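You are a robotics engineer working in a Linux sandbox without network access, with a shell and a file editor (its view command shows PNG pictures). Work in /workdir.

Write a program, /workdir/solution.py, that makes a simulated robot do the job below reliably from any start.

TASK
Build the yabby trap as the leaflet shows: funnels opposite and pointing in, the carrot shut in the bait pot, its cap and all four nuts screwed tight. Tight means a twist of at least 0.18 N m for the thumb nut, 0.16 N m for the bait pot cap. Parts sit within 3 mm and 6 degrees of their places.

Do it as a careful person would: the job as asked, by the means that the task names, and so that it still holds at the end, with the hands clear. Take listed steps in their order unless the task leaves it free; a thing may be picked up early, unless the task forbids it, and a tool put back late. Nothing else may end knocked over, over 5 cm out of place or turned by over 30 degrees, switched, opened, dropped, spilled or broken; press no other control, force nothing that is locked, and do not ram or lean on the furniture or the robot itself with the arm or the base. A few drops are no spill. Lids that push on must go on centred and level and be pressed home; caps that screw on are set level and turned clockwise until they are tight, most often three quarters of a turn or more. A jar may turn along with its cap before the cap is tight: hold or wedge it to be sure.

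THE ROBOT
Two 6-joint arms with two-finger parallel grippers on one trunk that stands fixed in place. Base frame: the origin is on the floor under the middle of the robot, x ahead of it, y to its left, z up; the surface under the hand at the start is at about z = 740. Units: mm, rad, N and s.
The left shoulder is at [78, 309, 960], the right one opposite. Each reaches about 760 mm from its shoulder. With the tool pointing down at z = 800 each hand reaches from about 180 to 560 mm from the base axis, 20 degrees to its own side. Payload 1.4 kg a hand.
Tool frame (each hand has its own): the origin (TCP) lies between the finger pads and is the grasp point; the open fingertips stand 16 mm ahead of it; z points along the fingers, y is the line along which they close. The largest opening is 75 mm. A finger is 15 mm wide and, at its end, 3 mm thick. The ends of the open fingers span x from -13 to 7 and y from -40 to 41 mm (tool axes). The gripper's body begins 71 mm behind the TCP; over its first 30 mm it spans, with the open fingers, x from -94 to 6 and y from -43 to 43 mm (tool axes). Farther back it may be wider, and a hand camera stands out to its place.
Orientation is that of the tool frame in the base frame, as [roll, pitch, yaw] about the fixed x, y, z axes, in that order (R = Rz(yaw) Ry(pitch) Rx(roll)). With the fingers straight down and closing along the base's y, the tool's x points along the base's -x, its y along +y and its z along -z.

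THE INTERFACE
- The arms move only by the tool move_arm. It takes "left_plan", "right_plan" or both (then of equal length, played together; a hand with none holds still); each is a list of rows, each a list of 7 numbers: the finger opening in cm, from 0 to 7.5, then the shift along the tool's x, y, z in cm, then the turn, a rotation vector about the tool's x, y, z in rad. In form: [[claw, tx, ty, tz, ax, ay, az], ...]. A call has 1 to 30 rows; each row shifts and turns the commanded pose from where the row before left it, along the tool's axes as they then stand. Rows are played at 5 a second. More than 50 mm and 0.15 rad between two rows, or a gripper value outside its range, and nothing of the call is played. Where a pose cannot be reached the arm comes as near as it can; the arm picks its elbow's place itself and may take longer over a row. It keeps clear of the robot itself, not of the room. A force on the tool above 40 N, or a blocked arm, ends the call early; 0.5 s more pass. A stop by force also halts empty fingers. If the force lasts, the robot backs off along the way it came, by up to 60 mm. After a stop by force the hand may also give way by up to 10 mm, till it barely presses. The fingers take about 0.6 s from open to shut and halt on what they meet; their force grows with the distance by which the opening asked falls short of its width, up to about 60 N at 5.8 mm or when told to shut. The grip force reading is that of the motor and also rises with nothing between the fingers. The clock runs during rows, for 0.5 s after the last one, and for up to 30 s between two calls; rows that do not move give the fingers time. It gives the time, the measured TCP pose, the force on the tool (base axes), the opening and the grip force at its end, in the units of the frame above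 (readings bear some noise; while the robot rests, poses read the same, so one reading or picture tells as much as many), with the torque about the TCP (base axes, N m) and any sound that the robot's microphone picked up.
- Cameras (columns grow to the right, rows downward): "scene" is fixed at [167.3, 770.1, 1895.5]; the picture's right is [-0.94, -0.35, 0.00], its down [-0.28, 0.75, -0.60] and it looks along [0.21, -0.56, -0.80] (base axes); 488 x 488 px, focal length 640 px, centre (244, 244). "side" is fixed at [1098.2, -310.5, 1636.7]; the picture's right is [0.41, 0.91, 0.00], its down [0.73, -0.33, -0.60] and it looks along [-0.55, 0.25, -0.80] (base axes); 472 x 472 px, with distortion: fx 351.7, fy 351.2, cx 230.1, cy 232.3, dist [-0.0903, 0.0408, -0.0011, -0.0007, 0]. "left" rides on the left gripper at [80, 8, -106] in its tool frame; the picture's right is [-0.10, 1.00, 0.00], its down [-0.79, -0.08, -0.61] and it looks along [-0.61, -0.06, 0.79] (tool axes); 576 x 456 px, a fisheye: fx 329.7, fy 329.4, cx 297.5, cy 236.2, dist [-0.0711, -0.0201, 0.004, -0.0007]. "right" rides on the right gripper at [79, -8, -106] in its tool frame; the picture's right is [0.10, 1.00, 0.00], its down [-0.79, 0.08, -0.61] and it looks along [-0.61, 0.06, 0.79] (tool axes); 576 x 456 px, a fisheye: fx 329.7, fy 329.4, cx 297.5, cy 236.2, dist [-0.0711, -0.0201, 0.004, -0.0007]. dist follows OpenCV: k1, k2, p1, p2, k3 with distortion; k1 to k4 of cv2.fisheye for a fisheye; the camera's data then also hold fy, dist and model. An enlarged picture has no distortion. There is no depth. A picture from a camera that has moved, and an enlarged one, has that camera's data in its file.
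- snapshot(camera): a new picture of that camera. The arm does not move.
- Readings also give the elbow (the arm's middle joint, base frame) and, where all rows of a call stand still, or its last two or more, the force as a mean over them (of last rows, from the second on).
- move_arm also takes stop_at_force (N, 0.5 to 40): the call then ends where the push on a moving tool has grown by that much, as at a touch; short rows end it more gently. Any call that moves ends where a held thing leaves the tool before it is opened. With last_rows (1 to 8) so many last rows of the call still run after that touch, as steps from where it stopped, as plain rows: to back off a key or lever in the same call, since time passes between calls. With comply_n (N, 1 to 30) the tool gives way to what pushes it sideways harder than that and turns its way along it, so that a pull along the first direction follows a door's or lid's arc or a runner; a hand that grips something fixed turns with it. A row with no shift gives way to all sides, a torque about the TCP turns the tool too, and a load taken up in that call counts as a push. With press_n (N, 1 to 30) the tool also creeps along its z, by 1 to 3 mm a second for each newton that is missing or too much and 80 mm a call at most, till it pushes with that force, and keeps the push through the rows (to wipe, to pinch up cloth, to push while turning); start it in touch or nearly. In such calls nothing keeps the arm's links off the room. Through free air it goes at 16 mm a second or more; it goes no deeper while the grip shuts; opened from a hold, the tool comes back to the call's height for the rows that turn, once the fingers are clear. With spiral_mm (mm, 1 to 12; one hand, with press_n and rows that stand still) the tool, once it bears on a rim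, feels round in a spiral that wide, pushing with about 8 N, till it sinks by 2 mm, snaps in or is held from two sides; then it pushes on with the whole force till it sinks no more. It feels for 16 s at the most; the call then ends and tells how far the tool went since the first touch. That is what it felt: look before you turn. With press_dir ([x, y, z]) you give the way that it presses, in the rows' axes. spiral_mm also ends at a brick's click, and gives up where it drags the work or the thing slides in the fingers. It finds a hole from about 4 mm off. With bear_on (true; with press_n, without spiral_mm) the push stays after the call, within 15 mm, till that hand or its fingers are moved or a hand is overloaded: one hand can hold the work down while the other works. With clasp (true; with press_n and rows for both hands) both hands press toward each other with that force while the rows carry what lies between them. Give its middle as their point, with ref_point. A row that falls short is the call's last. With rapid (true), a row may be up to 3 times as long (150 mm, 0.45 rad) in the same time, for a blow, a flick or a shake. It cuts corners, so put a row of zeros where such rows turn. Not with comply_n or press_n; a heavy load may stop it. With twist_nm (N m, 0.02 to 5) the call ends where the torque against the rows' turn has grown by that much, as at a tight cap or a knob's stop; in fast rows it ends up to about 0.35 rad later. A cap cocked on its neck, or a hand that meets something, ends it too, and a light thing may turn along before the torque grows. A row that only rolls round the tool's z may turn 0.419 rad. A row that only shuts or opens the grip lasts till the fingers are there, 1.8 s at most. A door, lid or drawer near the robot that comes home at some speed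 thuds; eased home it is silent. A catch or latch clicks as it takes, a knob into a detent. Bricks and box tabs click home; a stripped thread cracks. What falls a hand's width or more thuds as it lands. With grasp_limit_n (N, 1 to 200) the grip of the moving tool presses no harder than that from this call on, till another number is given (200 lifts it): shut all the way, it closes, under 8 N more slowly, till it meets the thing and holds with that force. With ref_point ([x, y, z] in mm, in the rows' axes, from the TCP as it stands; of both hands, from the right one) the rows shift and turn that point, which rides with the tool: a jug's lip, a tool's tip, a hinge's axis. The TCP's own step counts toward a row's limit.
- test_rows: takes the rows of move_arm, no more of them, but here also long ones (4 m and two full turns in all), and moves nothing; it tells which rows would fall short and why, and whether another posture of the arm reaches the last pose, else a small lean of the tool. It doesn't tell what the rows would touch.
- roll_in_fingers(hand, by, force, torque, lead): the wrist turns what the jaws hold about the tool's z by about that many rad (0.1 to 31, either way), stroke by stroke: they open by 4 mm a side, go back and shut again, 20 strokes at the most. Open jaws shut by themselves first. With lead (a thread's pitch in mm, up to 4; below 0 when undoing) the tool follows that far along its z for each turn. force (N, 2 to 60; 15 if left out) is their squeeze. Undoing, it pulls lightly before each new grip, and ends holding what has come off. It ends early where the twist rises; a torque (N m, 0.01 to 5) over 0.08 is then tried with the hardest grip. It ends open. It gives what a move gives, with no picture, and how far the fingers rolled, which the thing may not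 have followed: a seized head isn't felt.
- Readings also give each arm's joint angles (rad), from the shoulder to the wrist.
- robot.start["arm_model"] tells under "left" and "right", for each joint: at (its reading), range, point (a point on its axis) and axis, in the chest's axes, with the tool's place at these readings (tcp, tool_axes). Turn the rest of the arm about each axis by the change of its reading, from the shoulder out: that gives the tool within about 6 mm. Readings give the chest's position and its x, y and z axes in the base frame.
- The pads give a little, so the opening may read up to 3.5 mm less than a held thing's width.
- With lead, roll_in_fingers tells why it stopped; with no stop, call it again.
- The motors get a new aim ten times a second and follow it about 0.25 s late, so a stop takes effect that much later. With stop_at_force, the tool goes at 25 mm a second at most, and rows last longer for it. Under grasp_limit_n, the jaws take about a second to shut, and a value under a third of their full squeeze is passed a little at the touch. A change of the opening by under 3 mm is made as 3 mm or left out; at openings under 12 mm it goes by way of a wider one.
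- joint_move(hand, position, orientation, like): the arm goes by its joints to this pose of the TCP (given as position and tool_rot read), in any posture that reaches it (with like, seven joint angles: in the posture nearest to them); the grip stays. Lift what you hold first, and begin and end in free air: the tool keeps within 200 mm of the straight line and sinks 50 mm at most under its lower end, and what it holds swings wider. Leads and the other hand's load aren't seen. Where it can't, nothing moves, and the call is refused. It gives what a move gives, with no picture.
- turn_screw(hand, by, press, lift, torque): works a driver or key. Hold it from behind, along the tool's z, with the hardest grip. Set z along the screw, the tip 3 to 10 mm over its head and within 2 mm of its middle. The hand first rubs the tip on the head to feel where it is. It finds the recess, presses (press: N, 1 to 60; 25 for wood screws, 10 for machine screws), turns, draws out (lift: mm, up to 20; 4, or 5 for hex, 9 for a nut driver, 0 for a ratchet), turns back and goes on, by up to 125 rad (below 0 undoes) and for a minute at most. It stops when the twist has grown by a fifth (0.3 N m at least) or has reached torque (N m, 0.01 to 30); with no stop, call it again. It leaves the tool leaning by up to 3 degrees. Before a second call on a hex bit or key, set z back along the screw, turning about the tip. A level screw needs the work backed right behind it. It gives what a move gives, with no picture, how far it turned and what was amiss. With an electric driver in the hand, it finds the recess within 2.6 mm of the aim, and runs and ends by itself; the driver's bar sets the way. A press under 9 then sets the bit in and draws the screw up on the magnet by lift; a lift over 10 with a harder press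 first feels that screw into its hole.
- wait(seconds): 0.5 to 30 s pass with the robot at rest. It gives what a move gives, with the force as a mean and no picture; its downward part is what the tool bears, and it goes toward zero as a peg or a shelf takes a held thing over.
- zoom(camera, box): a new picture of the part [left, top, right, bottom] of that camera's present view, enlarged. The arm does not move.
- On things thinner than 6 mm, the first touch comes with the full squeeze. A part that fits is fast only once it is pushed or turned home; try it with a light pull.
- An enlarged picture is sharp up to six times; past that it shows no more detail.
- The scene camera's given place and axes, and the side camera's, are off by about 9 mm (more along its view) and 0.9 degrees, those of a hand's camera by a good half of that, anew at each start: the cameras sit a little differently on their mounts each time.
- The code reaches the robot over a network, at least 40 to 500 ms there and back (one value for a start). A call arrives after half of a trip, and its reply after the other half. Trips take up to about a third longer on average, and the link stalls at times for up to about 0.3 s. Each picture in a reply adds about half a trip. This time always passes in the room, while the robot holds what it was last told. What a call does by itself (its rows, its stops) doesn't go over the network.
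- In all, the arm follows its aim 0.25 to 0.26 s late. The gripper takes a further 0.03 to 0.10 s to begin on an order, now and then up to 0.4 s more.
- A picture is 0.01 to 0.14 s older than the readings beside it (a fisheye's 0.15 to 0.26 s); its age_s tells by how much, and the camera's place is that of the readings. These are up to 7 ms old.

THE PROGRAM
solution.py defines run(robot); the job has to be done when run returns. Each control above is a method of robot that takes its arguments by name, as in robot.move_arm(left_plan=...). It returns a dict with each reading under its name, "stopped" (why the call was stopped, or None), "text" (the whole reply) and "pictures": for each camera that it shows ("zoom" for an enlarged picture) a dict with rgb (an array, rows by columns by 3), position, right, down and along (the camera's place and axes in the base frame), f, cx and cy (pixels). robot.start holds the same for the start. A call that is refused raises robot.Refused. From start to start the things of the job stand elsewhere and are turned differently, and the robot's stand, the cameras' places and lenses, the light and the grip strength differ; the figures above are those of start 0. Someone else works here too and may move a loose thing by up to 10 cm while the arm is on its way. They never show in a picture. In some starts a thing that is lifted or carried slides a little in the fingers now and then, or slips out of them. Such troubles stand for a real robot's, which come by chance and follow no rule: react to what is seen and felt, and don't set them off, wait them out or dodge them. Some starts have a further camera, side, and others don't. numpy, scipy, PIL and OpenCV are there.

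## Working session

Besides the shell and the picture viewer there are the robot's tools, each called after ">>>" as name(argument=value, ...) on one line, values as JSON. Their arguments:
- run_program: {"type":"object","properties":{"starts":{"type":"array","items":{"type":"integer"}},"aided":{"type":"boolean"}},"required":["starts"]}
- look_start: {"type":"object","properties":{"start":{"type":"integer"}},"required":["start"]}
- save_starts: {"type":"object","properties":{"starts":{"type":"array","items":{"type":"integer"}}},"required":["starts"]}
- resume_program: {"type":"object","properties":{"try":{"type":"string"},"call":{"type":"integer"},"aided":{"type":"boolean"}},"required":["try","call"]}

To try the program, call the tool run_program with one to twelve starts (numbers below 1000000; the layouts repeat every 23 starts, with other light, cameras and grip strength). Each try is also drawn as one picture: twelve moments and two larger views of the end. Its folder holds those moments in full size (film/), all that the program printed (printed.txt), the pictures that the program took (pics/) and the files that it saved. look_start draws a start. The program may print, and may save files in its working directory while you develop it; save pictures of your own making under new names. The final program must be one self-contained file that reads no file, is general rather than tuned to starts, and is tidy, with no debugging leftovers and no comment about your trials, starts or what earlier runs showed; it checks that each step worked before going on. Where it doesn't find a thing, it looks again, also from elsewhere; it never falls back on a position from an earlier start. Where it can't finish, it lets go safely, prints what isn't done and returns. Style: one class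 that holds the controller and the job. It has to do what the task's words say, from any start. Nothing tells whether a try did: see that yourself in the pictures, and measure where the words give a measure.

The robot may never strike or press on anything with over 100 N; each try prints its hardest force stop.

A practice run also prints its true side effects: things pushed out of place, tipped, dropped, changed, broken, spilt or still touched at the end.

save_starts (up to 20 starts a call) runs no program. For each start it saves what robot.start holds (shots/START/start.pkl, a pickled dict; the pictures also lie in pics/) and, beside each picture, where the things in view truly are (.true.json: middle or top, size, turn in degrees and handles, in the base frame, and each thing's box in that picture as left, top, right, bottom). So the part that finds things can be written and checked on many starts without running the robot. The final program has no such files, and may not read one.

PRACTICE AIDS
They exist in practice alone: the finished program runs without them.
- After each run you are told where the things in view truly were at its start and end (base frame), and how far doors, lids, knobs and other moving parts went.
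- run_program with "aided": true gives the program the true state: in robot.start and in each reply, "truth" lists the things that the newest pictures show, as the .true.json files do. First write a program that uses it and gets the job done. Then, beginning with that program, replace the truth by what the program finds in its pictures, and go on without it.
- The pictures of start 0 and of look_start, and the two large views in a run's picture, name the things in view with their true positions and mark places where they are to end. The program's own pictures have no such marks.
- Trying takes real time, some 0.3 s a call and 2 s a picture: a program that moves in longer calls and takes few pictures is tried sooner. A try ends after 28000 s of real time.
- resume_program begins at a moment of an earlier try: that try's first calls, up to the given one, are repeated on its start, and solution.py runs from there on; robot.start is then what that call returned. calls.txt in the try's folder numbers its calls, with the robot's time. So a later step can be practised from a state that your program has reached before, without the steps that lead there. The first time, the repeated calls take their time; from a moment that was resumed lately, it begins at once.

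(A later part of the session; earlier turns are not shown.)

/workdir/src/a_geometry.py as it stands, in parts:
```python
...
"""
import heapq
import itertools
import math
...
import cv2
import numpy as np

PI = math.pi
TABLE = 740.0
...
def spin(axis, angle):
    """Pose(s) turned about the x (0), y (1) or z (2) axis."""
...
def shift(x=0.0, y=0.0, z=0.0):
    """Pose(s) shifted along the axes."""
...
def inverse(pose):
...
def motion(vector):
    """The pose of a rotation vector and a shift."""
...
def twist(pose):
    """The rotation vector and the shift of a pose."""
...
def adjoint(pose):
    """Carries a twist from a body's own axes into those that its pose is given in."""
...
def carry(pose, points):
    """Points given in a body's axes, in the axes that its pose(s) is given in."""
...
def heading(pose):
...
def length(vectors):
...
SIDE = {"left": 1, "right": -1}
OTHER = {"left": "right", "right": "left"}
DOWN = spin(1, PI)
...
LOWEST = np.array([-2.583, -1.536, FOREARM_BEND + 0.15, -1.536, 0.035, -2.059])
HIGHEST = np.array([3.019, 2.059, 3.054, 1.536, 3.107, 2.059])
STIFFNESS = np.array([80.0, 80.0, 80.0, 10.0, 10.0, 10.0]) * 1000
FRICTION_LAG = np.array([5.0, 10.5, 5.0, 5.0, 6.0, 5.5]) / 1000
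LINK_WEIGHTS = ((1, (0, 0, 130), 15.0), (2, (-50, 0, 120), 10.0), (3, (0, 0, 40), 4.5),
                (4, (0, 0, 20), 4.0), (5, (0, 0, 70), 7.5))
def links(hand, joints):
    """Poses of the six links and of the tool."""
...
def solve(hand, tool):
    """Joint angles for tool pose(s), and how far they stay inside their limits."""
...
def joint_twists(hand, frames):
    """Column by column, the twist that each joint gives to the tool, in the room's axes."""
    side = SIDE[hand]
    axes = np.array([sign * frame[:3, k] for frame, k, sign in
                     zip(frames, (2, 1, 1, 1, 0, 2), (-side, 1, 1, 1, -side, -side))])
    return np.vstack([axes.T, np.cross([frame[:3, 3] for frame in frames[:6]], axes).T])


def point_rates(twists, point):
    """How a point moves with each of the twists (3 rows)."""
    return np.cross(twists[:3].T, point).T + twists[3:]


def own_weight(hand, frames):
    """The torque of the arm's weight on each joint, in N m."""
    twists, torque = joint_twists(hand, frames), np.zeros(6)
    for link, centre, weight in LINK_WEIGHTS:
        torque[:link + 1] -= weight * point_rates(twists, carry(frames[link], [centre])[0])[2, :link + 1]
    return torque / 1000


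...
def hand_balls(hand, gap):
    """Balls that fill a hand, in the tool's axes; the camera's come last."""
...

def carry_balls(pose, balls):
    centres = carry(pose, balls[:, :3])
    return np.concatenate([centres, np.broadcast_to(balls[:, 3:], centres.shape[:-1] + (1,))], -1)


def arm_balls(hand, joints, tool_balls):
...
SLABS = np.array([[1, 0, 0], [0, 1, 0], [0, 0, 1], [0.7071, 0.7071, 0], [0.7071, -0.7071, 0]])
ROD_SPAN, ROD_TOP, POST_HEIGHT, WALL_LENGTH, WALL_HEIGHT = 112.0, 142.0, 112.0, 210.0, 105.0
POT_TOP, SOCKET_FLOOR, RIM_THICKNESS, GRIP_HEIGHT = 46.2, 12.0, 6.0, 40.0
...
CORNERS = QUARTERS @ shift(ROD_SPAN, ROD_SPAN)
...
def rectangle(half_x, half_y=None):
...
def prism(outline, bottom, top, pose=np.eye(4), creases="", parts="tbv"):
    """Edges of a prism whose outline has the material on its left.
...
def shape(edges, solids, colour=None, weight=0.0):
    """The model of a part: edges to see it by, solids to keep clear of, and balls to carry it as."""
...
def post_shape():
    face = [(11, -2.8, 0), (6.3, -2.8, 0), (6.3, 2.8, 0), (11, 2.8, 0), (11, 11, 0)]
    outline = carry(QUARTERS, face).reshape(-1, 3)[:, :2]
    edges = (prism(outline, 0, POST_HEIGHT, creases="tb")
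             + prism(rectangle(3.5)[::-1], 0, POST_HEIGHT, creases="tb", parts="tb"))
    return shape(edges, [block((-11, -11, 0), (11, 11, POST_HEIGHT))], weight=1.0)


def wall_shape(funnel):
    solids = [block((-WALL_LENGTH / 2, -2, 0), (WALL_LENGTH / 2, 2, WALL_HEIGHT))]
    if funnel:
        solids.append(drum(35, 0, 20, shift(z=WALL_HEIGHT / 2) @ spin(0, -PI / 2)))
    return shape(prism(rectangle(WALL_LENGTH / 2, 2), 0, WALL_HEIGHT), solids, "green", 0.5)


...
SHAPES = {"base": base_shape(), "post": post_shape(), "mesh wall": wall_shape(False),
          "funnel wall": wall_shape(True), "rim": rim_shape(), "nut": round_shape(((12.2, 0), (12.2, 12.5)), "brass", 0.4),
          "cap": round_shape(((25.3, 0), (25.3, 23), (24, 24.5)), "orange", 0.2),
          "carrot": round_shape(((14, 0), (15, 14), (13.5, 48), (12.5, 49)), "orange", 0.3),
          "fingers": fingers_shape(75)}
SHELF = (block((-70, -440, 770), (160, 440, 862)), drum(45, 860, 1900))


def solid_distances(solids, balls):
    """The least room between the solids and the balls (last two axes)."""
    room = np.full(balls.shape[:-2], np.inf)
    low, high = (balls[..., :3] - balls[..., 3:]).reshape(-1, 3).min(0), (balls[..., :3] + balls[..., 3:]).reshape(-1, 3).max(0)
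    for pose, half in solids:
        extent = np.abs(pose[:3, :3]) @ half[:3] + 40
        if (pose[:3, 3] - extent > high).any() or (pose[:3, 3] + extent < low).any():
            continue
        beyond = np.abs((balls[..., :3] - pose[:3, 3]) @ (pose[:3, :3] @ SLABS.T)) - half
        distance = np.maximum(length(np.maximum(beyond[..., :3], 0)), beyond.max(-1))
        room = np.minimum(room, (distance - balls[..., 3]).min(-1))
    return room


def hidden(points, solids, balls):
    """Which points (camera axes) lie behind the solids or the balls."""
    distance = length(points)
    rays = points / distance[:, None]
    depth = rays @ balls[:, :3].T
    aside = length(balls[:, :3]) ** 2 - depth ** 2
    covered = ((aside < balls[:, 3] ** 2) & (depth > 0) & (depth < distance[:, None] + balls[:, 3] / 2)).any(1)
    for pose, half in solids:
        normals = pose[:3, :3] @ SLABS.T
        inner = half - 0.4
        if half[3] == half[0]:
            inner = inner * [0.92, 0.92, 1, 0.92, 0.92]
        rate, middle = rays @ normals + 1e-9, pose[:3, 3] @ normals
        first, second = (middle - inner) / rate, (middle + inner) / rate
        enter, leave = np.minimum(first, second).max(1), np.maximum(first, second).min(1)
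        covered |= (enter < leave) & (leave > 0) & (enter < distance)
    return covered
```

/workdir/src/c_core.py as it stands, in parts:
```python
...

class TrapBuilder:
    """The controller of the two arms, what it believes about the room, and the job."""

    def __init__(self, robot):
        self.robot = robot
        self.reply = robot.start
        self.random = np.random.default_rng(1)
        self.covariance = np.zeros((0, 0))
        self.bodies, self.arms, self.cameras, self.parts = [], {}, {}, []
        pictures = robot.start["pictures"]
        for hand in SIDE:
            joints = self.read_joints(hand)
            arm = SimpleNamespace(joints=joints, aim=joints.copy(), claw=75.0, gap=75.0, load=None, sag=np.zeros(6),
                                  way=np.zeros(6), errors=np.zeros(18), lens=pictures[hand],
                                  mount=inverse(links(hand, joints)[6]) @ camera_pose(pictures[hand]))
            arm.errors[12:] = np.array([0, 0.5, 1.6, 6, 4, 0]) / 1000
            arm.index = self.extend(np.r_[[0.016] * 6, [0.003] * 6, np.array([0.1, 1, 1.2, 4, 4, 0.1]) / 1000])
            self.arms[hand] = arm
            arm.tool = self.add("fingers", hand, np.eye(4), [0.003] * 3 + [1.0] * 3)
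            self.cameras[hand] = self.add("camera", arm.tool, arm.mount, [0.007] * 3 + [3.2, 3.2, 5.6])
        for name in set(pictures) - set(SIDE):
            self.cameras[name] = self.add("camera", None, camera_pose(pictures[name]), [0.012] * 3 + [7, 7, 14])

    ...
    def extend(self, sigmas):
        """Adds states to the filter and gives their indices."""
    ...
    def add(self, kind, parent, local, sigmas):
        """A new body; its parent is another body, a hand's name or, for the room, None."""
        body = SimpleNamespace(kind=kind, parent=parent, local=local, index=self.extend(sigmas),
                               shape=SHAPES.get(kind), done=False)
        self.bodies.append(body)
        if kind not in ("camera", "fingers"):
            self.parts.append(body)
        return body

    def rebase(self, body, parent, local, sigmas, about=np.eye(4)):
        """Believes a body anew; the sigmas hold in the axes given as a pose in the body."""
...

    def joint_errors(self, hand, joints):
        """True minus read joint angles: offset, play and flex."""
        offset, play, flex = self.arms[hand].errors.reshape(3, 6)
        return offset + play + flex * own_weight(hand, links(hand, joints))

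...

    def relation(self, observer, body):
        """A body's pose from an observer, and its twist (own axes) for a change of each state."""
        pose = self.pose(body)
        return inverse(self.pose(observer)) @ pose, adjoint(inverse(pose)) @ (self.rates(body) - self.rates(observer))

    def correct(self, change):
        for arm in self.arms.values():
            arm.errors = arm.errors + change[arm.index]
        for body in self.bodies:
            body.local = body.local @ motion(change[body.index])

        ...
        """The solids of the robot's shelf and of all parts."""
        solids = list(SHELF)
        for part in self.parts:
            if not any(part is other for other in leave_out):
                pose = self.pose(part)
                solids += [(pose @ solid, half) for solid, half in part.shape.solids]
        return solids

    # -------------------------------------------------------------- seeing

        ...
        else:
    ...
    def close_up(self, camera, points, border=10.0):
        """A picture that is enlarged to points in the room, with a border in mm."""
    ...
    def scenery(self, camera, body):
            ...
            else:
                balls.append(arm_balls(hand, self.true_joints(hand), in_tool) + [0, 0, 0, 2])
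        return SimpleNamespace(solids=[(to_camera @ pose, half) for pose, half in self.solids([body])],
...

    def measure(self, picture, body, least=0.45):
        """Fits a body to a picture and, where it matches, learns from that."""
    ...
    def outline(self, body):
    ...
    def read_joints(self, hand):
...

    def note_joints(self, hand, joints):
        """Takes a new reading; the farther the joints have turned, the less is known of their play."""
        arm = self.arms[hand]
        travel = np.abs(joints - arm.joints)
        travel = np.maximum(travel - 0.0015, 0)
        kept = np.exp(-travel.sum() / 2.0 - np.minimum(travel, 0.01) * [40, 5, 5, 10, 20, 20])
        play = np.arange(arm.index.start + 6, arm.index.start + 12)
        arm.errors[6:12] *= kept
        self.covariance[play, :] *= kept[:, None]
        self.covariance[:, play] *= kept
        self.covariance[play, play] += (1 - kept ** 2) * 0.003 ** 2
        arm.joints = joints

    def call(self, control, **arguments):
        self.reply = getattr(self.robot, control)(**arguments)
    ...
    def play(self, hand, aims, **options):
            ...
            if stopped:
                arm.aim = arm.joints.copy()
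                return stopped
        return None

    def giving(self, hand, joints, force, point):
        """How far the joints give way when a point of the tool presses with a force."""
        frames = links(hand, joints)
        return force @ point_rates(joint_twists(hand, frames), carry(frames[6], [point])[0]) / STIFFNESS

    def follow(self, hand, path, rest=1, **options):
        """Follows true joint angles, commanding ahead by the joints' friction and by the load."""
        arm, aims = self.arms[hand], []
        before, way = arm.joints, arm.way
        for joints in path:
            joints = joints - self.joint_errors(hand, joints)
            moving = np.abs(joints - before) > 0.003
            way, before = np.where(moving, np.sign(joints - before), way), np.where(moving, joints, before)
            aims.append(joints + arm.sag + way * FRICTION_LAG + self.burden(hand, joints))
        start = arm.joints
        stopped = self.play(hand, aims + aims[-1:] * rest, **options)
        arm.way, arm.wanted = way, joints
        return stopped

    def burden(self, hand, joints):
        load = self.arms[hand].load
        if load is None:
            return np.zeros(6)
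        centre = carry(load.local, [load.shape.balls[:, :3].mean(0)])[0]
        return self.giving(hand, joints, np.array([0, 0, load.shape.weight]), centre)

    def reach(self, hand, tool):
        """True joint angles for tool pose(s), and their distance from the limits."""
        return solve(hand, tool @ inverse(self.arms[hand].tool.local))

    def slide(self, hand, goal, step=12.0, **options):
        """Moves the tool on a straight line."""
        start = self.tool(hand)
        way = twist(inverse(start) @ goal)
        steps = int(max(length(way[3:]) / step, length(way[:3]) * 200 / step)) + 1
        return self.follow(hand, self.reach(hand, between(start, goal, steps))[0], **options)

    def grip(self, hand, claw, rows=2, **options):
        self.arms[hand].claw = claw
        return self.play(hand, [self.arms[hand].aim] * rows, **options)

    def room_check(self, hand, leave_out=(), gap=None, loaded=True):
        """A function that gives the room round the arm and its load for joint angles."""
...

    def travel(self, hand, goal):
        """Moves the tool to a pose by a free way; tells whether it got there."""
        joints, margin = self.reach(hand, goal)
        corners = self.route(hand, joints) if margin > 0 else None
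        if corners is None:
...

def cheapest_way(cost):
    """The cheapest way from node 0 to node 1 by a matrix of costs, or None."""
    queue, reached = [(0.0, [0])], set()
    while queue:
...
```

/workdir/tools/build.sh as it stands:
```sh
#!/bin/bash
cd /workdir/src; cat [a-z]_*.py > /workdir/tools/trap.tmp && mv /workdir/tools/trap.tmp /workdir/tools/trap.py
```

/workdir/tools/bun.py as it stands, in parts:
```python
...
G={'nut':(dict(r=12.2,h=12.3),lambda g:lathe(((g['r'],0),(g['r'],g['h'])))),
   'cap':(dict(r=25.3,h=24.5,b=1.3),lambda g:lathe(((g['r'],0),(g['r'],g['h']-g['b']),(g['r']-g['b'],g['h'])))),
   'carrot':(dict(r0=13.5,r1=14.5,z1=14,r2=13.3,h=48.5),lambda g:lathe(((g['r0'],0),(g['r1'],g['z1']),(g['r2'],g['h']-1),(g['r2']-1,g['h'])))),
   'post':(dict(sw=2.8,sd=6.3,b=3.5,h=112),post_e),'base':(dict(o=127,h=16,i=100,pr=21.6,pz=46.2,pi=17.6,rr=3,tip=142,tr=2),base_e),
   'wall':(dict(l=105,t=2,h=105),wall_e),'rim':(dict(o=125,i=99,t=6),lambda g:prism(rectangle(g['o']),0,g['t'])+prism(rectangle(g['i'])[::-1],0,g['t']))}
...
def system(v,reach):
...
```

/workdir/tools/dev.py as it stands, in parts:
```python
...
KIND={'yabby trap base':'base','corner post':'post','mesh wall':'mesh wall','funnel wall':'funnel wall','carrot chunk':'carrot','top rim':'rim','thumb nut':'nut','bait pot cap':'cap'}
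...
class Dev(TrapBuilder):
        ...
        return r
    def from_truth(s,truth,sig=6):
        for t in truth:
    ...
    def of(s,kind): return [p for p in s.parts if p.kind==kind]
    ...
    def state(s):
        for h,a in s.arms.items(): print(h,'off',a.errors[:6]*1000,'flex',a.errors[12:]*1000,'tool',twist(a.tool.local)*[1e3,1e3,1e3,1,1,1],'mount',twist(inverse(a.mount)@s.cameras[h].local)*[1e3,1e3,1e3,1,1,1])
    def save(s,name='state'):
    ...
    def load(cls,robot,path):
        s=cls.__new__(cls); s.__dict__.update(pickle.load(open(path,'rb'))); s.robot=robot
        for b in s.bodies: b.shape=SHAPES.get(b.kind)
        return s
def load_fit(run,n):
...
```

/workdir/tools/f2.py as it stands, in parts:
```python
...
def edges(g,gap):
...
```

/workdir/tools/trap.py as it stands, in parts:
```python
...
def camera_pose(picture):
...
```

```bash
cd /workdir/src; python3 - <<'E'
s=open('a_geometry.py').read()
s=s.replace("import heapq\n","").replace("import numpy as np\n","import numpy as np\nfrom scipy.sparse.csgraph import dijkstra\n")
s=s.replace("face = [(11, -2.8, 0), (6.3, -2.8, 0), (6.3, 2.8, 0), (11, 2.8, 0), (11, 11, 0)]","face = [(11, -2.5, 0), (6, -2.5, 0), (6, 2.5, 0), (11, 2.5, 0), (11, 11, 0)]")
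s=s.replace("prism(rectangle(WALL_LENGTH / 2, 2), 0, WALL_HEIGHT)","prism(rectangle(WALL_LENGTH / 2, 1.75), 0, WALL_HEIGHT)")
s=s.replace("((14, 0), (15, 14), (13.5, 48), (12.5, 49))","((13.4, 0), (14.8, 10), (14.6, 48), (13.6, 49))").replace("((25.3, 0), (25.3, 23), (24, 24.5))","((25.7, 0), (25.7, 22.8), (24.2, 24.3))").replace("((12.2, 0), (12.2, 12.5))","((12.8, 0), (12.8, 11))")
a=s.index("def solid_distances"); b=s.index("def hidden")
s=s[:a]+'''def room_between(solids, balls, far=45.0):
    """The least room, up to a far limit, between the solids and the balls (last two axes)."""
    flat = balls.reshape(-1, 4)
    room = np.full(len(flat), far)
    for pose, half in solids:
        extent = np.abs(pose[:3, :3]) @ half[:3] + far
        near = np.flatnonzero(flat[:, 2] - flat[:, 3] < pose[2, 3] + extent[2])
        for axis in (1, 0):
            near = near[np.abs(flat[near, axis] - pose[axis, 3]) - flat[near, 3] < extent[axis]]
        if len(near):
            beyond = np.abs((flat[near, :3] - pose[:3, 3]) @ (pose[:3, :3] @ SLABS.T)) - half
            distance = np.maximum(length(np.maximum(beyond[:, :3], 0)), beyond.max(1))
            room[near] = np.minimum(room[near], distance - flat[near, 3])
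    return room.reshape(balls.shape[:-1]).min(-1)


def room_to_balls(others, balls):
    """The least room between two sets of balls; the second may have further leading axes."""
    square = ((balls[..., :3] ** 2).sum(-1)[..., None] - 2 * balls[..., :3] @ others[:, :3].T
              + (others[:, :3] ** 2).sum(-1))
    return (np.sqrt(np.maximum(square, 0)) - others[:, 3] - balls[..., 3:]).min((-1, -2))


'''+s[b:]
s=s.replace('''def carry_balls(pose''','''def rough_hand_balls(hand, gap):
    """A few large balls that hold a hand."""
    return np.array([[0, 0, 4, gap / 2 + 14], [-15, 0, -25, gap / 2 + 24], [-25, 0, -72, gap / 2 + 38],
                     [-75, 0, -72, gap / 2 + 38], [-44, 0, -140, 42], [-44, 0, -190, 40],
                     [88, 8 * SIDE[hand], -116, 22], [50, 0, -125, 20], [15, 0, -130, 20]])


def carry_balls(pose''')
s=s.replace('''    axes = np.array([sign * frame[:3, k] for frame, k, sign in
                     zip(frames, (2, 1, 1, 1, 0, 2), (-side, 1, 1, 1, -side, -side))])
    return np.vstack([axes.T, np.cross([frame[:3, 3] for frame in frames[:6]], axes).T])
''','''    axes = np.stack([sign * frame[..., :3, k] for frame, k, sign in
                     zip(frames, (2, 1, 1, 1, 0, 2), (-side, 1, 1, 1, -side, -side))], -1)
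    points = np.stack([frame[..., :3, 3] for frame in frames[:6]], -1)
    return np.concatenate([axes, np.cross(points, axes, axis=-2)], -2)
''')
s=s.replace('''    return np.cross(twists[:3].T, point).T + twists[3:]''','''    return np.cross(twists[..., :3, :], point[..., None], axis=-2) + twists[..., 3:, :]''')
s=s.replace('''    twists, torque = joint_twists(hand, frames), np.zeros(6)
    for link, centre, weight in LINK_WEIGHTS:
        torque[:link + 1] -= weight * point_rates(twists, carry(frames[link], [centre])[0])[2, :link + 1]
    return torque / 1000''','''    twists, torque = joint_twists(hand, frames), 0.0
    for link, centre, weight in LINK_WEIGHTS:
        rising = point_rates(twists, carry(frames[link], [centre])[..., 0, :])[..., 2, :]
        torque = torque - weight * rising * (np.arange(6) <= link)
    return torque / 1000''')
s=s.replace('''LINK_WEIGHTS =''','''LEVERS = np.array([450, 450, 350, 220, 170, 110])
PLAY = 0.0011
# Typical values and spreads of a joint's offset, play, flex by torque, and backlash by way and by load.
JOINT_ERRORS = np.array([[0] * 6, [0] * 6, [0, 0.7, 1, 6, 3, 0], [-2.3, -0.5, -0.3, 0, -0.7, -0.4],
                         [0, 0, 0, 1, 0.7, 0]]) / 1000
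JOINT_SPREADS = np.array([[16] * 6, [PLAY * 1000] * 6, [0.01, 0.7, 1, 4, 4, 0.01], [1.2] + [0.5] * 5,
                          [0.01, 0.01, 0.01, 1, 1, 0.01]]) / 1000
LINK_WEIGHTS =''')
open('a_geometry.py','w').write(s)

s=open('c_core.py').read()
a=s.index("        for hand in SIDE:\n            joints = self.read_joints"); b=s.index("        for name in set(pictures)")
s=s[:a]+'''        trunk = self.add("frame", None, shift(60, 0, 960), [0.02, 0.025, 1e-4, 2, 2, 2])
        for hand, side in SIDE.items():
            joints = self.read_joints(hand)
            arm = SimpleNamespace(joints=joints, aim=joints.copy(), in_step=False, claw=75.0, gap=75.0, load=None,
                                  way=np.zeros(6), sag=np.zeros(6), errors=JOINT_ERRORS.copy(),
                                  index=self.extend(JOINT_SPREADS.ravel()),
                                  mount=inverse(links(hand, joints)[6]) @ camera_pose(pictures[hand]))
            arm.root = self.add("frame", trunk, shift(0, 300 * side), [0.006, 0.006, 1e-4, 2.5, 2.5, 2])
            arm.tool = self.add("fingers", hand, np.eye(4), [0.002] * 3 + [1.0, 1.0, 1.5])
            self.arms[hand] = arm
            self.cameras[hand] = self.add("camera", arm.tool, arm.mount, [0.007] * 3 + [3.2, 3.2, 5.6])
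'''+s[b:]
s=s.replace('if kind not in ("camera", "fingers"):','if kind not in ("camera", "fingers", "frame"):')
a=s.index("    def joint_errors"); b=s.index("    def relation")
s=s[:a]+'''    def error_terms(self, hand, joints, way):
        """What each row of JOINT_ERRORS is multiplied by (last two axes)."""
        torque = own_weight(hand, links(hand, joints))
        return np.stack(np.broadcast_arrays(1.0, 1.0, torque, way, np.tanh(torque / 0.05)), -2)

    def joint_errors(self, hand, joints, way):
        """True minus read joint angles."""
        return (self.error_terms(hand, joints, way) * self.arms[hand].errors).sum(-2)

    def true_joints(self, hand):
        arm = self.arms[hand]
        return arm.joints + self.joint_errors(hand, arm.joints, arm.way)

    def stand(self, hand):
        """Takes poses from an arm's own reckoning into the room."""
        return self.pose(self.arms[hand].root) @ shift(-60, -300 * SIDE[hand], -960)

    def pose(self, body):
        if body is None:
            return np.eye(4)
        if isinstance(body, str):
            return self.stand(body) @ links(body, self.true_joints(body))[6]
        return self.pose(body.parent) @ body.local

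    def tool(self, hand):
        return self.pose(self.arms[hand].tool)

    def rates(self, body):
        """The twist of a body (room's axes) for a change of each state."""
        if body is None:
            return np.zeros((6, len(self.covariance)))
        if isinstance(body, str):
            arm = self.arms[body]
            rates = self.rates(arm.root)
            twists = adjoint(self.stand(body)) @ joint_twists(body, links(body, self.true_joints(body)))
            rates[:, arm.index] = np.hstack([twists * term for term in self.error_terms(body, arm.joints, arm.way)])
            return rates
        rates = self.rates(body.parent)
        rates[:, body.index] += adjoint(self.pose(body))
        return rates

'''+s[b:]
s=s.replace("arm.errors = arm.errors + change[arm.index]","arm.errors = arm.errors + change[arm.index].reshape(-1, 6)")
s=s.replace("balls.append(arm_balls(hand, self.true_joints(hand), in_tool) + [0, 0, 0, 2])","balls.append(self.balls(hand, self.true_joints(hand), in_tool) + [0, 0, 0, 2])")
s=s.replace('''    # -------------------------------------------------------------- seeing''','''    def balls(self, hand, joints, tool_balls):
        return carry_balls(self.stand(hand), arm_balls(hand, joints, tool_balls))

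    # -------------------------------------------------------------- seeing''')
a=s.index("    def note_joints"); b=s.index("    def call(")
s=s[:a]+'''    def note_joints(self, hand, joints):
        """Takes a new reading; the farther the joints have turned, the less is known of their play."""
        arm = self.arms[hand]
        travel = np.maximum(np.abs(joints - arm.joints) - 0.001, 0)
        arm.way = np.clip(arm.way + np.sign(joints - arm.joints) * travel / 0.002, -1, 1)
        kept = np.exp(-travel.sum() / 2 - np.minimum(travel, 0.01) * 20)
        play = np.arange(arm.index.start + 6, arm.index.start + 12)
        arm.errors[1] *= kept
        self.covariance[play, :] *= kept[:, None]
        self.covariance[:, play] *= kept
        self.covariance[play, play] += (1 - kept ** 2) * PLAY ** 2
        arm.joints = joints

'''+s[b:]
s=s.replace('''                arm.aim = arm.joints.copy()
                return stopped
        return None
''','''                arm.aim, arm.in_step = arm.joints.copy(), False
                return stopped
        return None

    def get_in_step(self, hand):
        """In free air, gives the arm its aim as a whole pose, so that both sides agree on it again."""
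        arm = self.arms[hand]
        if not arm.in_step:
            aim = links(hand, arm.aim)[6]
            angles = [math.atan2(aim[2, 1], aim[2, 2]), -math.asin(aim[2, 0]), heading(aim)]
            try:
                arm.in_step = not self.call("joint_move", hand=hand, position=aim[:3, 3].tolist(), orientation=angles)
            except self.robot.Refused:
                arm.in_step = False
''')
a=s.index("    def giving"); b=s.index("    def slide")
s=s[:a]+'''    def giving(self, hand, joints, force, point):
        """How far the joints give way when a point of the tool presses with a force."""
        frames = links(hand, joints)
        rates = point_rates(joint_twists(hand, frames), carry(frames[6], [point])[..., 0, :])
        return np.asarray(force, float) @ rates / STIFFNESS

    def holding(self, hand, joints):
        """How far the aim has to lie ahead of joints that stand still with their load."""
        arm = self.arms[hand]
        if arm.load is None:
            return arm.sag
        centre = carry(arm.load.local, [arm.load.shape.balls[:, :3].mean(0)])[0]
        return arm.sag + self.giving(hand, joints, (0, 0, arm.load.shape.weight), centre)

    def follow(self, hand, path, rest=1, free=True, **options):
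        """Follows true joint angles, commanding ahead by the joints' friction and by the load."""
        arm, path = self.arms[hand], np.array(path)
        ways, way, turned = [], np.zeros(6), self.true_joints(hand)
        for joints in path:
            moving = np.abs(joints - turned) > 0.002
            way, turned = np.where(moving, np.sign(joints - turned), way), np.where(moving, joints, turned)
            ways.append(way)
        ways = np.array(ways)
        path = path - self.joint_errors(hand, path, np.where(ways == 0, arm.way, ways))
        aims = path + ways * FRICTION_LAG + self.holding(hand, path)
        last_turn = np.array([np.r_[0, np.flatnonzero(column != column[-1])][-1] for column in ways.T])
        far = np.abs(path[-1] - np.vstack([arm.joints, path[1:]])[last_turn, range(6)]) > 0.02
        stopped = self.play(hand, np.vstack([aims] + [aims[-1]] * rest), **options)
        if not stopped:
            arm.way = np.where(far, way, arm.way)
            if free:
                arm.sag = arm.sag + 0.3 * far * np.clip(path[-1] - arm.joints, -0.03, 0.03)
        return stopped

    def reach(self, hand, tool):
        """True joint angles for tool pose(s), and their distance from the limits."""
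        return solve(hand, inverse(self.stand(hand)) @ tool @ inverse(self.arms[hand].tool.local))

'''+s[b:]
a=s.index("    def room_check"); b=s.index("    def travel")
s=s[:a]+'''    def room_check(self, hand, leave_out=(), gap=None, loaded=True, alone=False):
        """A function that gives the room round the arm and its load for joint angles."""
        arm, other = self.arms[hand], OTHER[hand]
        gap = arm.gap if gap is None else gap
        load = np.zeros((0, 4))
        if arm.load is not None and loaded:
            load = carry_balls(arm.load.local, arm.load.shape.balls)
        fine = carry_balls(arm.tool.local, np.vstack([hand_balls(hand, gap), load]))
        rough = np.vstack([rough_hand_balls(hand, gap), load[::4]])
        solids = self.solids([*leave_out, arm.load])
        neighbour = self.balls(other, self.true_joints(other), rough_hand_balls(other, self.arms[other].gap))

        def room(joints):
            own = self.balls(hand, joints, fine)
            least = np.minimum(room_between(solids, own), (own[..., 2] - own[..., 3]).min(-1) - TABLE)
            return least if alone else np.minimum(least, room_to_balls(neighbour, self.balls(hand, joints, rough)))
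        return room

    def route(self, hand, goal):
        """Corners of a free way in joint space (a lazily checked road map), or None."""
        room, ends = self.room_check(hand), np.array([self.true_joints(hand), goal])
        at_ends = room(ends)

        def free(start, end, wanted):
            points = np.linspace(start, end, int(length((end - start) * LEVERS) / 16) + 3)
            needed = (at_ends - 1 + 0.12 * length((points[:, None] - ends) * LEVERS)).min(1)
            return (room(points) >= np.minimum(needed, wanted)).all()

        for wanted in (28, 20, 12):
            if free(*ends, wanted):
                return ends
            nodes = ends[0] + (ends[1] - ends[0]) * self.random.uniform(-0.1, 1.1, (80, 1))
            scatter = self.random.normal([0, -0.25, 0, 0, 0, 0], [0.2, 0.25, 0.3, 0.35, 0.25, 0.3], (80, 6))
            nodes = (nodes + scatter * self.random.uniform(0.3, 1.2, (80, 1))).clip(LOWEST + 0.1, HIGHEST - 0.05)
            nodes = np.vstack([ends, nodes[room(nodes) > wanted]])
            cost, checked = length((nodes[:, None] - nodes) * LEVERS) + 40, set()
            for _ in range(70):
                before, way = dijkstra(cost, indices=1, return_predecessors=True)[1], [0]
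                while way[-1] > 1 or len(way) == 1:
                    way.append(before[way[-1]])
                if way[-1] < 0:
                    break
                for edge in set(zip(way, way[1:])) - checked:
                    if not free(*nodes[list(edge)], wanted):
                        cost[edge] = cost[edge[::-1]] = 0
                        break
                    checked.add(edge)
                else:
                    return nodes[way]
        return None

'''+s[b:]
s=s.replace('''        joints, margin = self.reach(hand, goal)
        corners''','''        self.get_in_step(hand)
        joints, margin = self.reach(hand, goal)
        corners''')
s=s[:s.index("\n\ndef cheapest_way")]
open('c_core.py','w').write(s)
E
cat > d_handle.py <<'E'

    # -------------------------------------------------------------- handling parts

    def rest(self, hand):
        return self.travel(hand, shift(255, 390 * SIDE[hand], 1010) @ spin(1, -0.15) @ DOWN)

    def make_way(self, hand, tools):
        """Sends the other arm to rest if it stands near the hand's coming poses."""
        other = OTHER[hand]
        coming = self.balls(hand, self.reach(hand, np.array(tools))[0], rough_hand_balls(hand, 75))
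        if room_to_balls(self.balls(other, self.true_joints(other), rough_hand_balls(other, 75)), coming).min() < 50:
            self.rest(other)

    def go(self, hand, goal, *then):
        """Travels to a pose, with the other arm out of the way."""
        self.make_way(hand, [goal, *then])
        if not (self.travel(hand, goal) or self.rest(OTHER[hand]) and self.travel(hand, goal)):
            raise Setback(f"the {hand} arm found no way")

    def ease(self, hand, tools):
        """How comfortable the worst of a series of tool poses (first axis) is; negative if out of reach."""
        return np.minimum(self.reach(hand, tools)[1].min(0), 0.45)

    def stages(self, part, tool):
        """The tool's poses for taking a part or setting it down: near it, on it and lifted."""
        return np.array([tool @ shift(z=-BACK_OFF), tool, shift(z=part.hold.lift) @ tool])

    def choose_grasp(self, part, goals, rise, hands=SIDE, grasps=None):
        """The best hand, grasp and goal pose for taking a part to one of some goals, or None."""
        grasps, costs = grasps or part.hold.grasps
        taking = self.pose(part) @ grasps
        placing = np.array(goals)[:, None] @ grasps
        options = []
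        for hand in hands:
            at_part = self.ease(hand, self.stages(part, taking))
            at_goal = self.ease(hand, np.array([placing, shift(z=rise) @ placing]))
            cost = costs + 0.05 / (at_part + 0.03) + 0.1 / (at_goal + 0.03)
            cost += 0.1 * np.abs(self.reach(hand, placing)[0][..., 5]) + 0.1 * np.abs(self.reach(hand, taking)[0][..., 5])
            good = (at_part > 0.03) & (at_goal > 0.06)
            options += [(cost[goal, grasp], hand, goal, grasp) for goal, grasp in np.argwhere(good)]
        rooms = {hand: self.room_check(hand, [part], part.hold.opening, alone=True) for hand in hands}
        known, best = {}, (np.inf, None)
        for cost, hand, goal, grasp in sorted(options)[:400]:
            if cost > best[0]:
                break
            if (hand, grasp) not in known:
                tools = np.vstack([self.stages(part, taking[grasp]), [taking[grasp] @ shift(z=-BACK_OFF / 2)]])
                known[hand, grasp] = rooms[hand](self.reach(hand, tools)[0]).min()
            if known[hand, grasp] > 1:
                tools = np.array([placing[goal, grasp], shift(z=rise) @ placing[goal, grasp]])
                room = min(known[hand, grasp], rooms[hand](self.reach(hand, tools)[0]).min())
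                if room > 1 and cost + 2 / room < best[0]:
                    best = cost + 2 / room, SimpleNamespace(hand=hand, grasp=grasps[grasp], goal=goals[goal])
        return best[1]

    def settle(self, hand, goal, within=1.2, tries=2):
        """Slides to a pose until the pads stand there."""
        for _ in range(tries):
            self.slide(hand, goal)
            if length(carry(self.tool(hand), PAD) - carry(goal, PAD))[0] < within:
                break

    def pick(self, part, hand, grasp):
        arm, hold = self.arms[hand], part.hold
        arm.claw = hold.opening
        self.go(hand, *self.stages(part, self.pose(part) @ grasp))
        if not self.measure(self.close_up(hand, self.outline(part)), part):
            raise Setback(f"the {part.kind} is not where it was")
        self.settle(hand, self.pose(part) @ grasp, 1.5)
        self.grip(hand, 0.0, grasp_limit_n=hold.squeeze)
        if abs(arm.gap - hold.width) > 4:
            raise Setback(f"the fingers missed the {part.kind}")
        off = twist(inverse(self.tool(hand)) @ self.pose(part) @ grasp) * [0, 1, 0, 1, 0, 1]
        local = motion(off) @ inverse(grasp)
        self.rebase(part, arm.tool, local, [0.012, 0.025, 0.012, 1.5, 0.5, 1.5], inverse(local) @ shift(*PAD[0]))
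        arm.load = part
        self.slide(hand, shift(z=hold.lift) @ self.tool(hand))

    def let_go(self, hand, parent, local, sigmas):
        arm = self.arms[hand]
        part, arm.load = arm.load, None
        self.grip(hand, part.hold.opening, grasp_limit_n=200)
        self.rebase(part, parent, local, sigmas)
        self.slide(hand, self.tool(hand) @ shift(z=-BACK_OFF), step=18, rest=0)

    def nudge(self, hand, change, hold_still=1, press=0.0):
        """Turns joints by small angles; the others' aims go to the middle of their friction."""
        arm = self.arms[hand]
        aim = arm.joints + change + np.sign(change) * FRICTION_LAG + self.holding(hand, arm.joints) + press
        return self.play(hand, [aim] * (1 + hold_still))

    def point_motion(self, hand, points):
        """How points in the room move with the hand's joints (points, 3, 6)."""
        twists = adjoint(self.stand(hand)) @ joint_twists(hand, links(hand, self.true_joints(hand)))
        return point_rates(twists, points)

    def misses(self, part, goal):
        """Where the part's leading points are, and how far from their places at the goal."""
        points = carry(self.pose(part), part.hold.leading)
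        return points, carry(goal, part.hold.leading) - points

    def trim(self, hand, goal, within):
        """With the wrist alone, brings the leading points to where the shoulder will lower them onto the goal."""
        part = self.arms[hand].load
        for attempt in range(5):
            points, miss = self.misses(part, goal)
            rates = self.point_motion(hand, points)
            sinking = rates[:, :, 1].mean(0)
            miss = (miss - sinking * miss[:, 2].mean() / sinking[2])[:, :2]
            if length(miss).max() < within or attempt == 4:
                break
            wrist = rates[:, :2, 3:].reshape(-1, 3)
            change = np.r_[0, 0, 0, np.linalg.solve(wrist.T @ wrist + np.diag([300, 300, 900]), wrist.T @ miss.ravel())]
            self.nudge(hand, change * (np.abs(change) > 0.0012), 0)
        return miss
E
python3 - <<'E'
s=open('/workdir/src/a_geometry.py').read()
s=s.replace('''SHELF = (''','''PAD = np.array([[1.0, 0.0, 9.0]])
BACK_OFF = 60.0


def grasps(points, yaws, tilts, best_tilt, leans=(0.0,)):
    """Tool poses in a part's axes that put the pads on one of the points (x, z, cost), and their costs."""
    rows = np.array([(*point, yaw, tilt, lean) for point in points for yaw in yaws for tilt in tilts for lean in leans])
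    x, z, cost, yaw, tilt, lean = rows.T
    poses = spin(2, yaw) @ shift(x, 0, z) @ spin(0, lean) @ spin(1, -tilt) @ DOWN @ shift(*-PAD[0])
    return poses, cost + 2 * (tilt - best_tilt) ** 2 + 2 * lean ** 2


def hold(grasp_set, width, opening, lift, squeeze=200, leading=((0, 0, 0),)):
    """How a kind of part is held."""
    return SimpleNamespace(grasps=grasp_set, width=width, opening=opening, lift=lift, squeeze=squeeze,
                           leading=np.array(leading, float))


ALL_ROUND = np.arange(24) * PI / 12
TILTS = np.radians([0, 10, 20, 30, 37, 44, 50])
WALL_HOLD = hold(grasps([(x, WALL_HEIGHT - 9, abs(x) / 80) for x in (0, -25, 25, -50)], (0, PI), TILTS[:6], 0.35),
                 3, 26, 45, leading=[(x * WALL_LENGTH / 2, 0, 0) for x in (-1, 1)])
HOLDS = {"nut": hold(grasps([(0, 9.5, 0)], ALL_ROUND, TILTS, 0), 25, 48, 35),
         "cap": hold(grasps([(0, 17, 0)], ALL_ROUND, TILTS, 0), 51, 75, 35),
         "carrot": hold(grasps([(0, 46, 0)], ALL_ROUND, TILTS, 0), 29, 54, 35, 20),
         "post": hold(grasps([(0, 80, 0), (0, 95, 0.2), (0, 105, 0.5)], ALL_ROUND[::6], np.r_[TILTS, 0.98, 1.08], 0.45),
                      22, 48, 30),
         "mesh wall": WALL_HOLD, "funnel wall": WALL_HOLD,
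         "rim": hold(grasps([(x, GRIP_HEIGHT, abs(x) / 60) for x in (0, -18)], (0, PI), TILTS[:6], 0.2,
                            np.radians(np.arange(-50, 51, 10))), 18, 44, 30, leading=CORNERS[:, :3, 3])}
SHELF = (''')
open('/workdir/src/a_geometry.py','w').write(s)
s=open('/workdir/src/c_core.py').read()
s=s.replace("shape=SHAPES.get(kind), done=False)","shape=SHAPES.get(kind), hold=HOLDS.get(kind), done=False)")
s=s.replace("class TrapBuilder:",'''class Setback(Exception):
    """A step did not work."""


class TrapBuilder:''')
open('/workdir/src/c_core.py','w').write(s)
s=open('/workdir/tools/dev.py').read()
s=s.replace("b.shape=SHAPES.get(b.kind)","b.shape=SHAPES.get(b.kind); b.hold=HOLDS.get(b.kind)")
s=s.replace("'off',a.errors[:6]*1000,'flex',a.errors[12:]*1000,","'root',twist(shift(-60,-300*SIDE[h],-960)@s.pose(a.root))*[1e3,1e3,1e3,1,1,1],'off',a.errors[0]*1000,'flex',a.errors[2]*1000,'back',a.errors[3]*1000,'sag',a.sag*1000,")
s=s.replace("    def from_truth",'''    def follow(s,hand,path,*a,**k):
        r=super().follow(hand,path,*a,**k); e=s.true_joints(hand)-np.array(path)[-1]
        if not s.quiet: print('  follow #%d'%s.ncall,hand,len(path),'miss',e*1000,'way',s.arms[hand].way,'tip',(links(hand,s.true_joints(hand))[6]-links(hand,np.array(path)[-1])[6])[:3,3])
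        return r
    def truth(s,part):
        """true minus believed centre"""
        r=s.robot.snapshot(camera='side'); s.ncall+=1; c=carry(s.pose(part),[(part.shape.edges[:,:2].reshape(-1,3).min(0)+part.shape.edges[:,:2].reshape(-1,3).max(0))/2])[0]
        t=min((t for t in r['truth'] if KIND.get(t['name'])==part.kind),key=lambda t:length(c-t['centre']),default=None)
        if t: print('  TRUTH',part.kind,t['centre'],'yaw',t['yaw'],'tilt',t['tilt'],t['foot_top_z'],'minus belief',t['centre']-c,'belief yaw %.1f tilt %.1f'%(np.degrees(heading(s.pose(part))),np.degrees(np.arccos(s.pose(part)[2,2]))))
    def from_truth''')
open('/workdir/tools/dev.py','w').write(s)
E
../tools/build.sh; cd ../tools; cat > replay9.py <<'E'
from dev import *
Dev.dump=False
st=pickle.load(open('../shots/19/start.pkl','rb')); s=Dev(SimpleNamespace(start=st))
import json
s.from_truth(json.load(open('../shots/19/pics/000_side.true.json'))['things'],.4)
out={}
for n in list(range(1,19))+list(range(31,48))+list(range(19,31)):
    d=load_fit('../runs/009_start19',n); h=d['pic']['camera']; s.note_joints(h,d['q']); s.arms[h].way=d['way']
    b=s.arms[h].tool if d['kind']=='fingers' else min(s.of(d['kind']),key=lambda p:length(s.pose(p)[:3,3]-d['world'][:3,3]))
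    if 19<=n<31: out[n]=s.relation(s.cameras[h],b)[0]; continue
    s.measure(d['pic'],b,.3)
s.state()
import bun
for kind in ('nut','cap','carrot'):
    g,f=bun.G[kind]; W=[v for v in bun.V if v['kind']==kind]
    for v in W: v['rel0']=out[v['n']]
    for it,reach in enumerate((10,10,8,8,6,5,4,4,3,3,3,3)):
        H=np.eye(len(g))/.6**2; b=np.zeros(len(g)); st=[]
        for v in W:
            A,B,d,w=bun.system(v,reach); pr=np.diag(np.array([.003]*3+[.7]*3)**-2.); aw=twist(inverse(v['rel0'])@v['rel']); aw[2]=0
            C=np.linalg.inv(A.T@(w[:,None]*A)+pr); M=A.T@(w[:,None]*B); c=A.T@(w*d)-pr@aw
            H+=B.T@(w[:,None]*B)-M.T@C@M; b+=B.T@(w*d)-M.T@C@c; st.append((C,M,c))
        dg=np.linalg.solve(H,b)
        for k,x in zip(g,dg): g[k]+=x
        for v,(C,M,c) in zip(W,st): v['rel']=v['rel']@motion(C@(c-M@dg))
    print(kind,{k:round(float(x),2) for k,x in g.items()},np.array([v['fit'].agrees.mean() for v in W]),[twist(inverse(v['rel0'])@v['rel'])[3:] for v in W])
E
python3 replay9.py | cut -c1-330
```

```text
  fit 1 pic None left fingers OK match 0.84 n 103 surprise 1.9 move [ 0.22 -0.18  0.37  5.16 -2.66 -5.44] (0.21s)
  fit 2 pic None right fingers OK match 0.87 n 106 surprise 2.4 move [ 0.24 -0.35  0.16  6.01 -5.08 -7.26] (0.17s)
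  fit 3 pic 2 left base OK match 0.81 n 338 surprise 0.8 move [-0.7  -0.26 -1.03  0.52 -2.25 -5.86] (0.15s)
  fit 4 pic 3 left fingers OK match 0.75 n 104 surprise 0.3 move [0.02 0.02 0.05 0.01 0.04 0.03] (0.01s)
  fit 5 pic 6 left base OK match 0.84 n 381 surprise 2.0 move [ 0.18 -0.45 -0.07 -0.61  0.52  3.34] (0.20s)
  fit 6 pic 8 left base OK match 0.86 n 276 surprise 1.5 move [-0.17 -0.19 -0.02  1.76 -0.33 -0.32] (0.17s)
  fit 7 pic 9 left fingers OK match 0.82 n 104 surprise 0.9 move [ 0.09 -0.04  0.06 -0.03  0.02 -0.01] (0.01s)
  fit 8 pic 12 left base OK match 0.71 n 425 surprise 1.2 move [ 0.06  0.01  0.09  0.27  0.12 -0.48] (0.20s)
  fit 9 pic 14 left base OK match 0.80 n 369 surprise 1.0 move [ 0.08 -0.01  0.   -0.24  0.1   0.64] (0.19s)
  fit 10 pic 15 left fingers OK match 0.85 n 104 surprise 0.8 move [ 0.04 -0.03  0.03 -0.03  0.01 -0.07] (0.01s)
  fit 11 pic 18 right base OK match 0.89 n 164 surprise 1.6 move [-0.91  1.2  -0.4  -2.69 -8.94  1.92] (0.19s)
  fit 12 pic 19 right fingers OK match 0.89 n 106 surprise 0.4 move [ 0.04 -0.02  0.09 -0.    0.03 -0.03] (0.01s)
  fit 13 pic 21 right base OK match 0.79 n 502 surprise 2.5 move [ 0.23  0.53 -0.3   1.42 -2.11 -2.04] (0.21s)
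  fit 14 pic 24 right base OK match 0.77 n 422 surprise 0.8 move [-0.07  0.16  0.11 -0.3  -0.41  0.43] (0.19s)
  fit 15 pic 25 right fingers OK match 0.87 n 106 surprise 0.5 move [ 0.   -0.03  0.   -0.    0.01 -0.06] (0.01s)
  fit 16 pic 28 right base OK match 0.81 n 380 surprise 1.3 move [-0.07  0.12  0.01 -0.4   0.24 -0.29] (0.02s)
  fit 17 pic 31 right base OK match 0.88 n 252 surprise 1.4 move [ 0.01  0.05 -0.03 -0.18 -0.65  1.03] (0.17s)
  fit 18 pic 32 right fingers OK match 0.81 n 106 surprise 0.3 move [ 0.01 -0.02  0.02 -0.   -0.   -0.01] (0.01s)
  fit 19 pic 64 right rim OK match 0.69 n 211 surprise 1.7 move [ 0.01 -0.   -0.79 -2.28 -3.21  0.67] (0.05s)
  fit 20 pic 66 right rim OK match 0.71 n 178 surprise 0.8 move [-0.05  0.01  0.01  0.53 -0.04  0.51] (0.03s)
  fit 21 pic 68 right rim OK match 0.73 n 189 surprise 2.2 move [-0.12 -0.03 -0.13 -0.63 -1.15  0.81] (0.03s)
  fit 22 pic 70 right rim OK match 0.76 n 218 surprise 1.7 move [ 0.02  0.2   0.03 -0.74  0.47 -0.54] (0.04s)
  fit 23 pic 73 left post OK match 0.78 n 179 surprise 1.2 move [ 0.24  0.03 -0.25  0.52  0.8   1.  ] (0.21s)
  fit 24 pic 76 left post OK match 0.87 n 232 surprise 1.1 move [ 0.08  0.08 -0.12  0.19  0.95  0.01] (0.21s)
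  fit 25 pic 78 left post OK match 0.85 n 118 surprise 2.0 move [ 0.05 -0.07  0.    0.4   1.27  0.23] (0.21s)
  fit 26 pic 80 left post OK match 0.58 n 237 surprise 1.2 move [-0.06  0.02  0.1  -0.06 -0.75 -0.19] (0.22s)
  fit 27 pic 82 left mesh wall OK match 0.76 n 132 surprise 3.7 move [-2.39 -0.08 -0.12 -0.21 -3.09 -1.03] (0.04s)
  fit 28 pic 84 left mesh wall OK match 0.90 n 60 surprise 1.5 move [-0.02  0.07 -0.11 -1.29 -0.87  0.04] (0.04s)
  fit 29 pic 87 left mesh wall OK match 0.72 n 161 surprise 2.3 move [ 0.25  0.12  0.04  0.24  1.61 -0.67] (0.04s)
  fit 30 pic 89 left funnel wall OK match 0.83 n 60 surprise 2.1 move [-2.27  0.13  0.4   0.43  0.65 -1.43] (0.05s)
  fit 31 pic 92 left funnel wall OK match 0.71 n 60 surprise 3.2 move [ 1.1   0.01 -0.04  0.8  -1.41  0.39] (0.04s)
  fit 32 pic 94 left funnel wall OK match 0.76 n 104 surprise 2.8 move [-1.31 -0.11 -0.23  0.8  -1.76  0.39] (0.04s)
  fit 33 pic 96 left funnel wall OK match 0.78 n 110 surprise 2.2 move [-2.57  0.05  0.36 -0.19 -0.53 -1.75] (0.05s)
  fit 34 pic 98 left funnel wall OK match 0.62 n 99 surprise 2.9 move [-0.14  0.03 -0.19 -0.35 -2.31 -0.48] (0.03s)
  fit 35 pic 101 left funnel wall OK match 0.93 n 71 surprise 1.8 move [ 0.12  0.11  0.04 -0.55  1.14 -0.75] (0.04s)
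left root [  0.26 -21.24   0.02  -2.25   1.93  -0.48] off [ -6.98  16.4   -3.59  -6.16 -15.17   7.68] flex [ 0.    0.21  0.62  4.73  7.06 -0.  ] back [-1.86 -0.5  -0.36 -0.14 -0.69 -0.62] sag [0. 0. 0. 0. 0. 0.] tool [ 2.85 -0.89 -0.08  0.34 -0.25 -2.85] mount [ 3.13  7.53 -3.49  2.18  0.9   7.26]
right root [ -2.48 -21.5   -0.01   5.56  -2.56   1.18] off [ -2.41  13.85   0.71  12.49 -15.85  -4.24] flex [ 0.    0.78  0.92  3.55  5.09 -0.  ] back [-2.54 -0.75 -0.16 -0.05 -0.84 -0.3 ] sag [0. 0. 0. 0. 0. 0.] tool [-1.49 -1.51 -0.03  0.26 -0.19 -1.65] mount [ 5.5   9.21 -0.57  3.22  1.3   9.73]
nut {'r': 13.21, 'h': 9.91} [0.84 0.75 0.92 0.86] [array([ 1.12, -1.52, -0.03]), array([ 1.12, -0.8 ,  2.82]), array([-0.32, -2.93,  2.32]), array([0.72, 0.53, 1.27])]
cap {'r': 26.07, 'h': 24.38, 'b': 1.67} [0.92 0.86 0.87 0.87] [array([ 0.03, -0.68,  0.47]), array([ 0.07, -0.66, -0.23]), array([-0.53, -0.37, -0.53]), array([0.39, 0.1 , 0.44])]
carrot {'r0': 12.87, 'r1': 14.52, 'z1': 9.41, 'r2': 14.48, 'h': 48.06} [0.96 0.89 0.95 0.93] [array([0.31, 0.63, 1.01]), array([0.98, 1.4 , 0.71]), array([0.63, 1.25, 1.02]), array([-0.03,  2.49,  1.97])]
```

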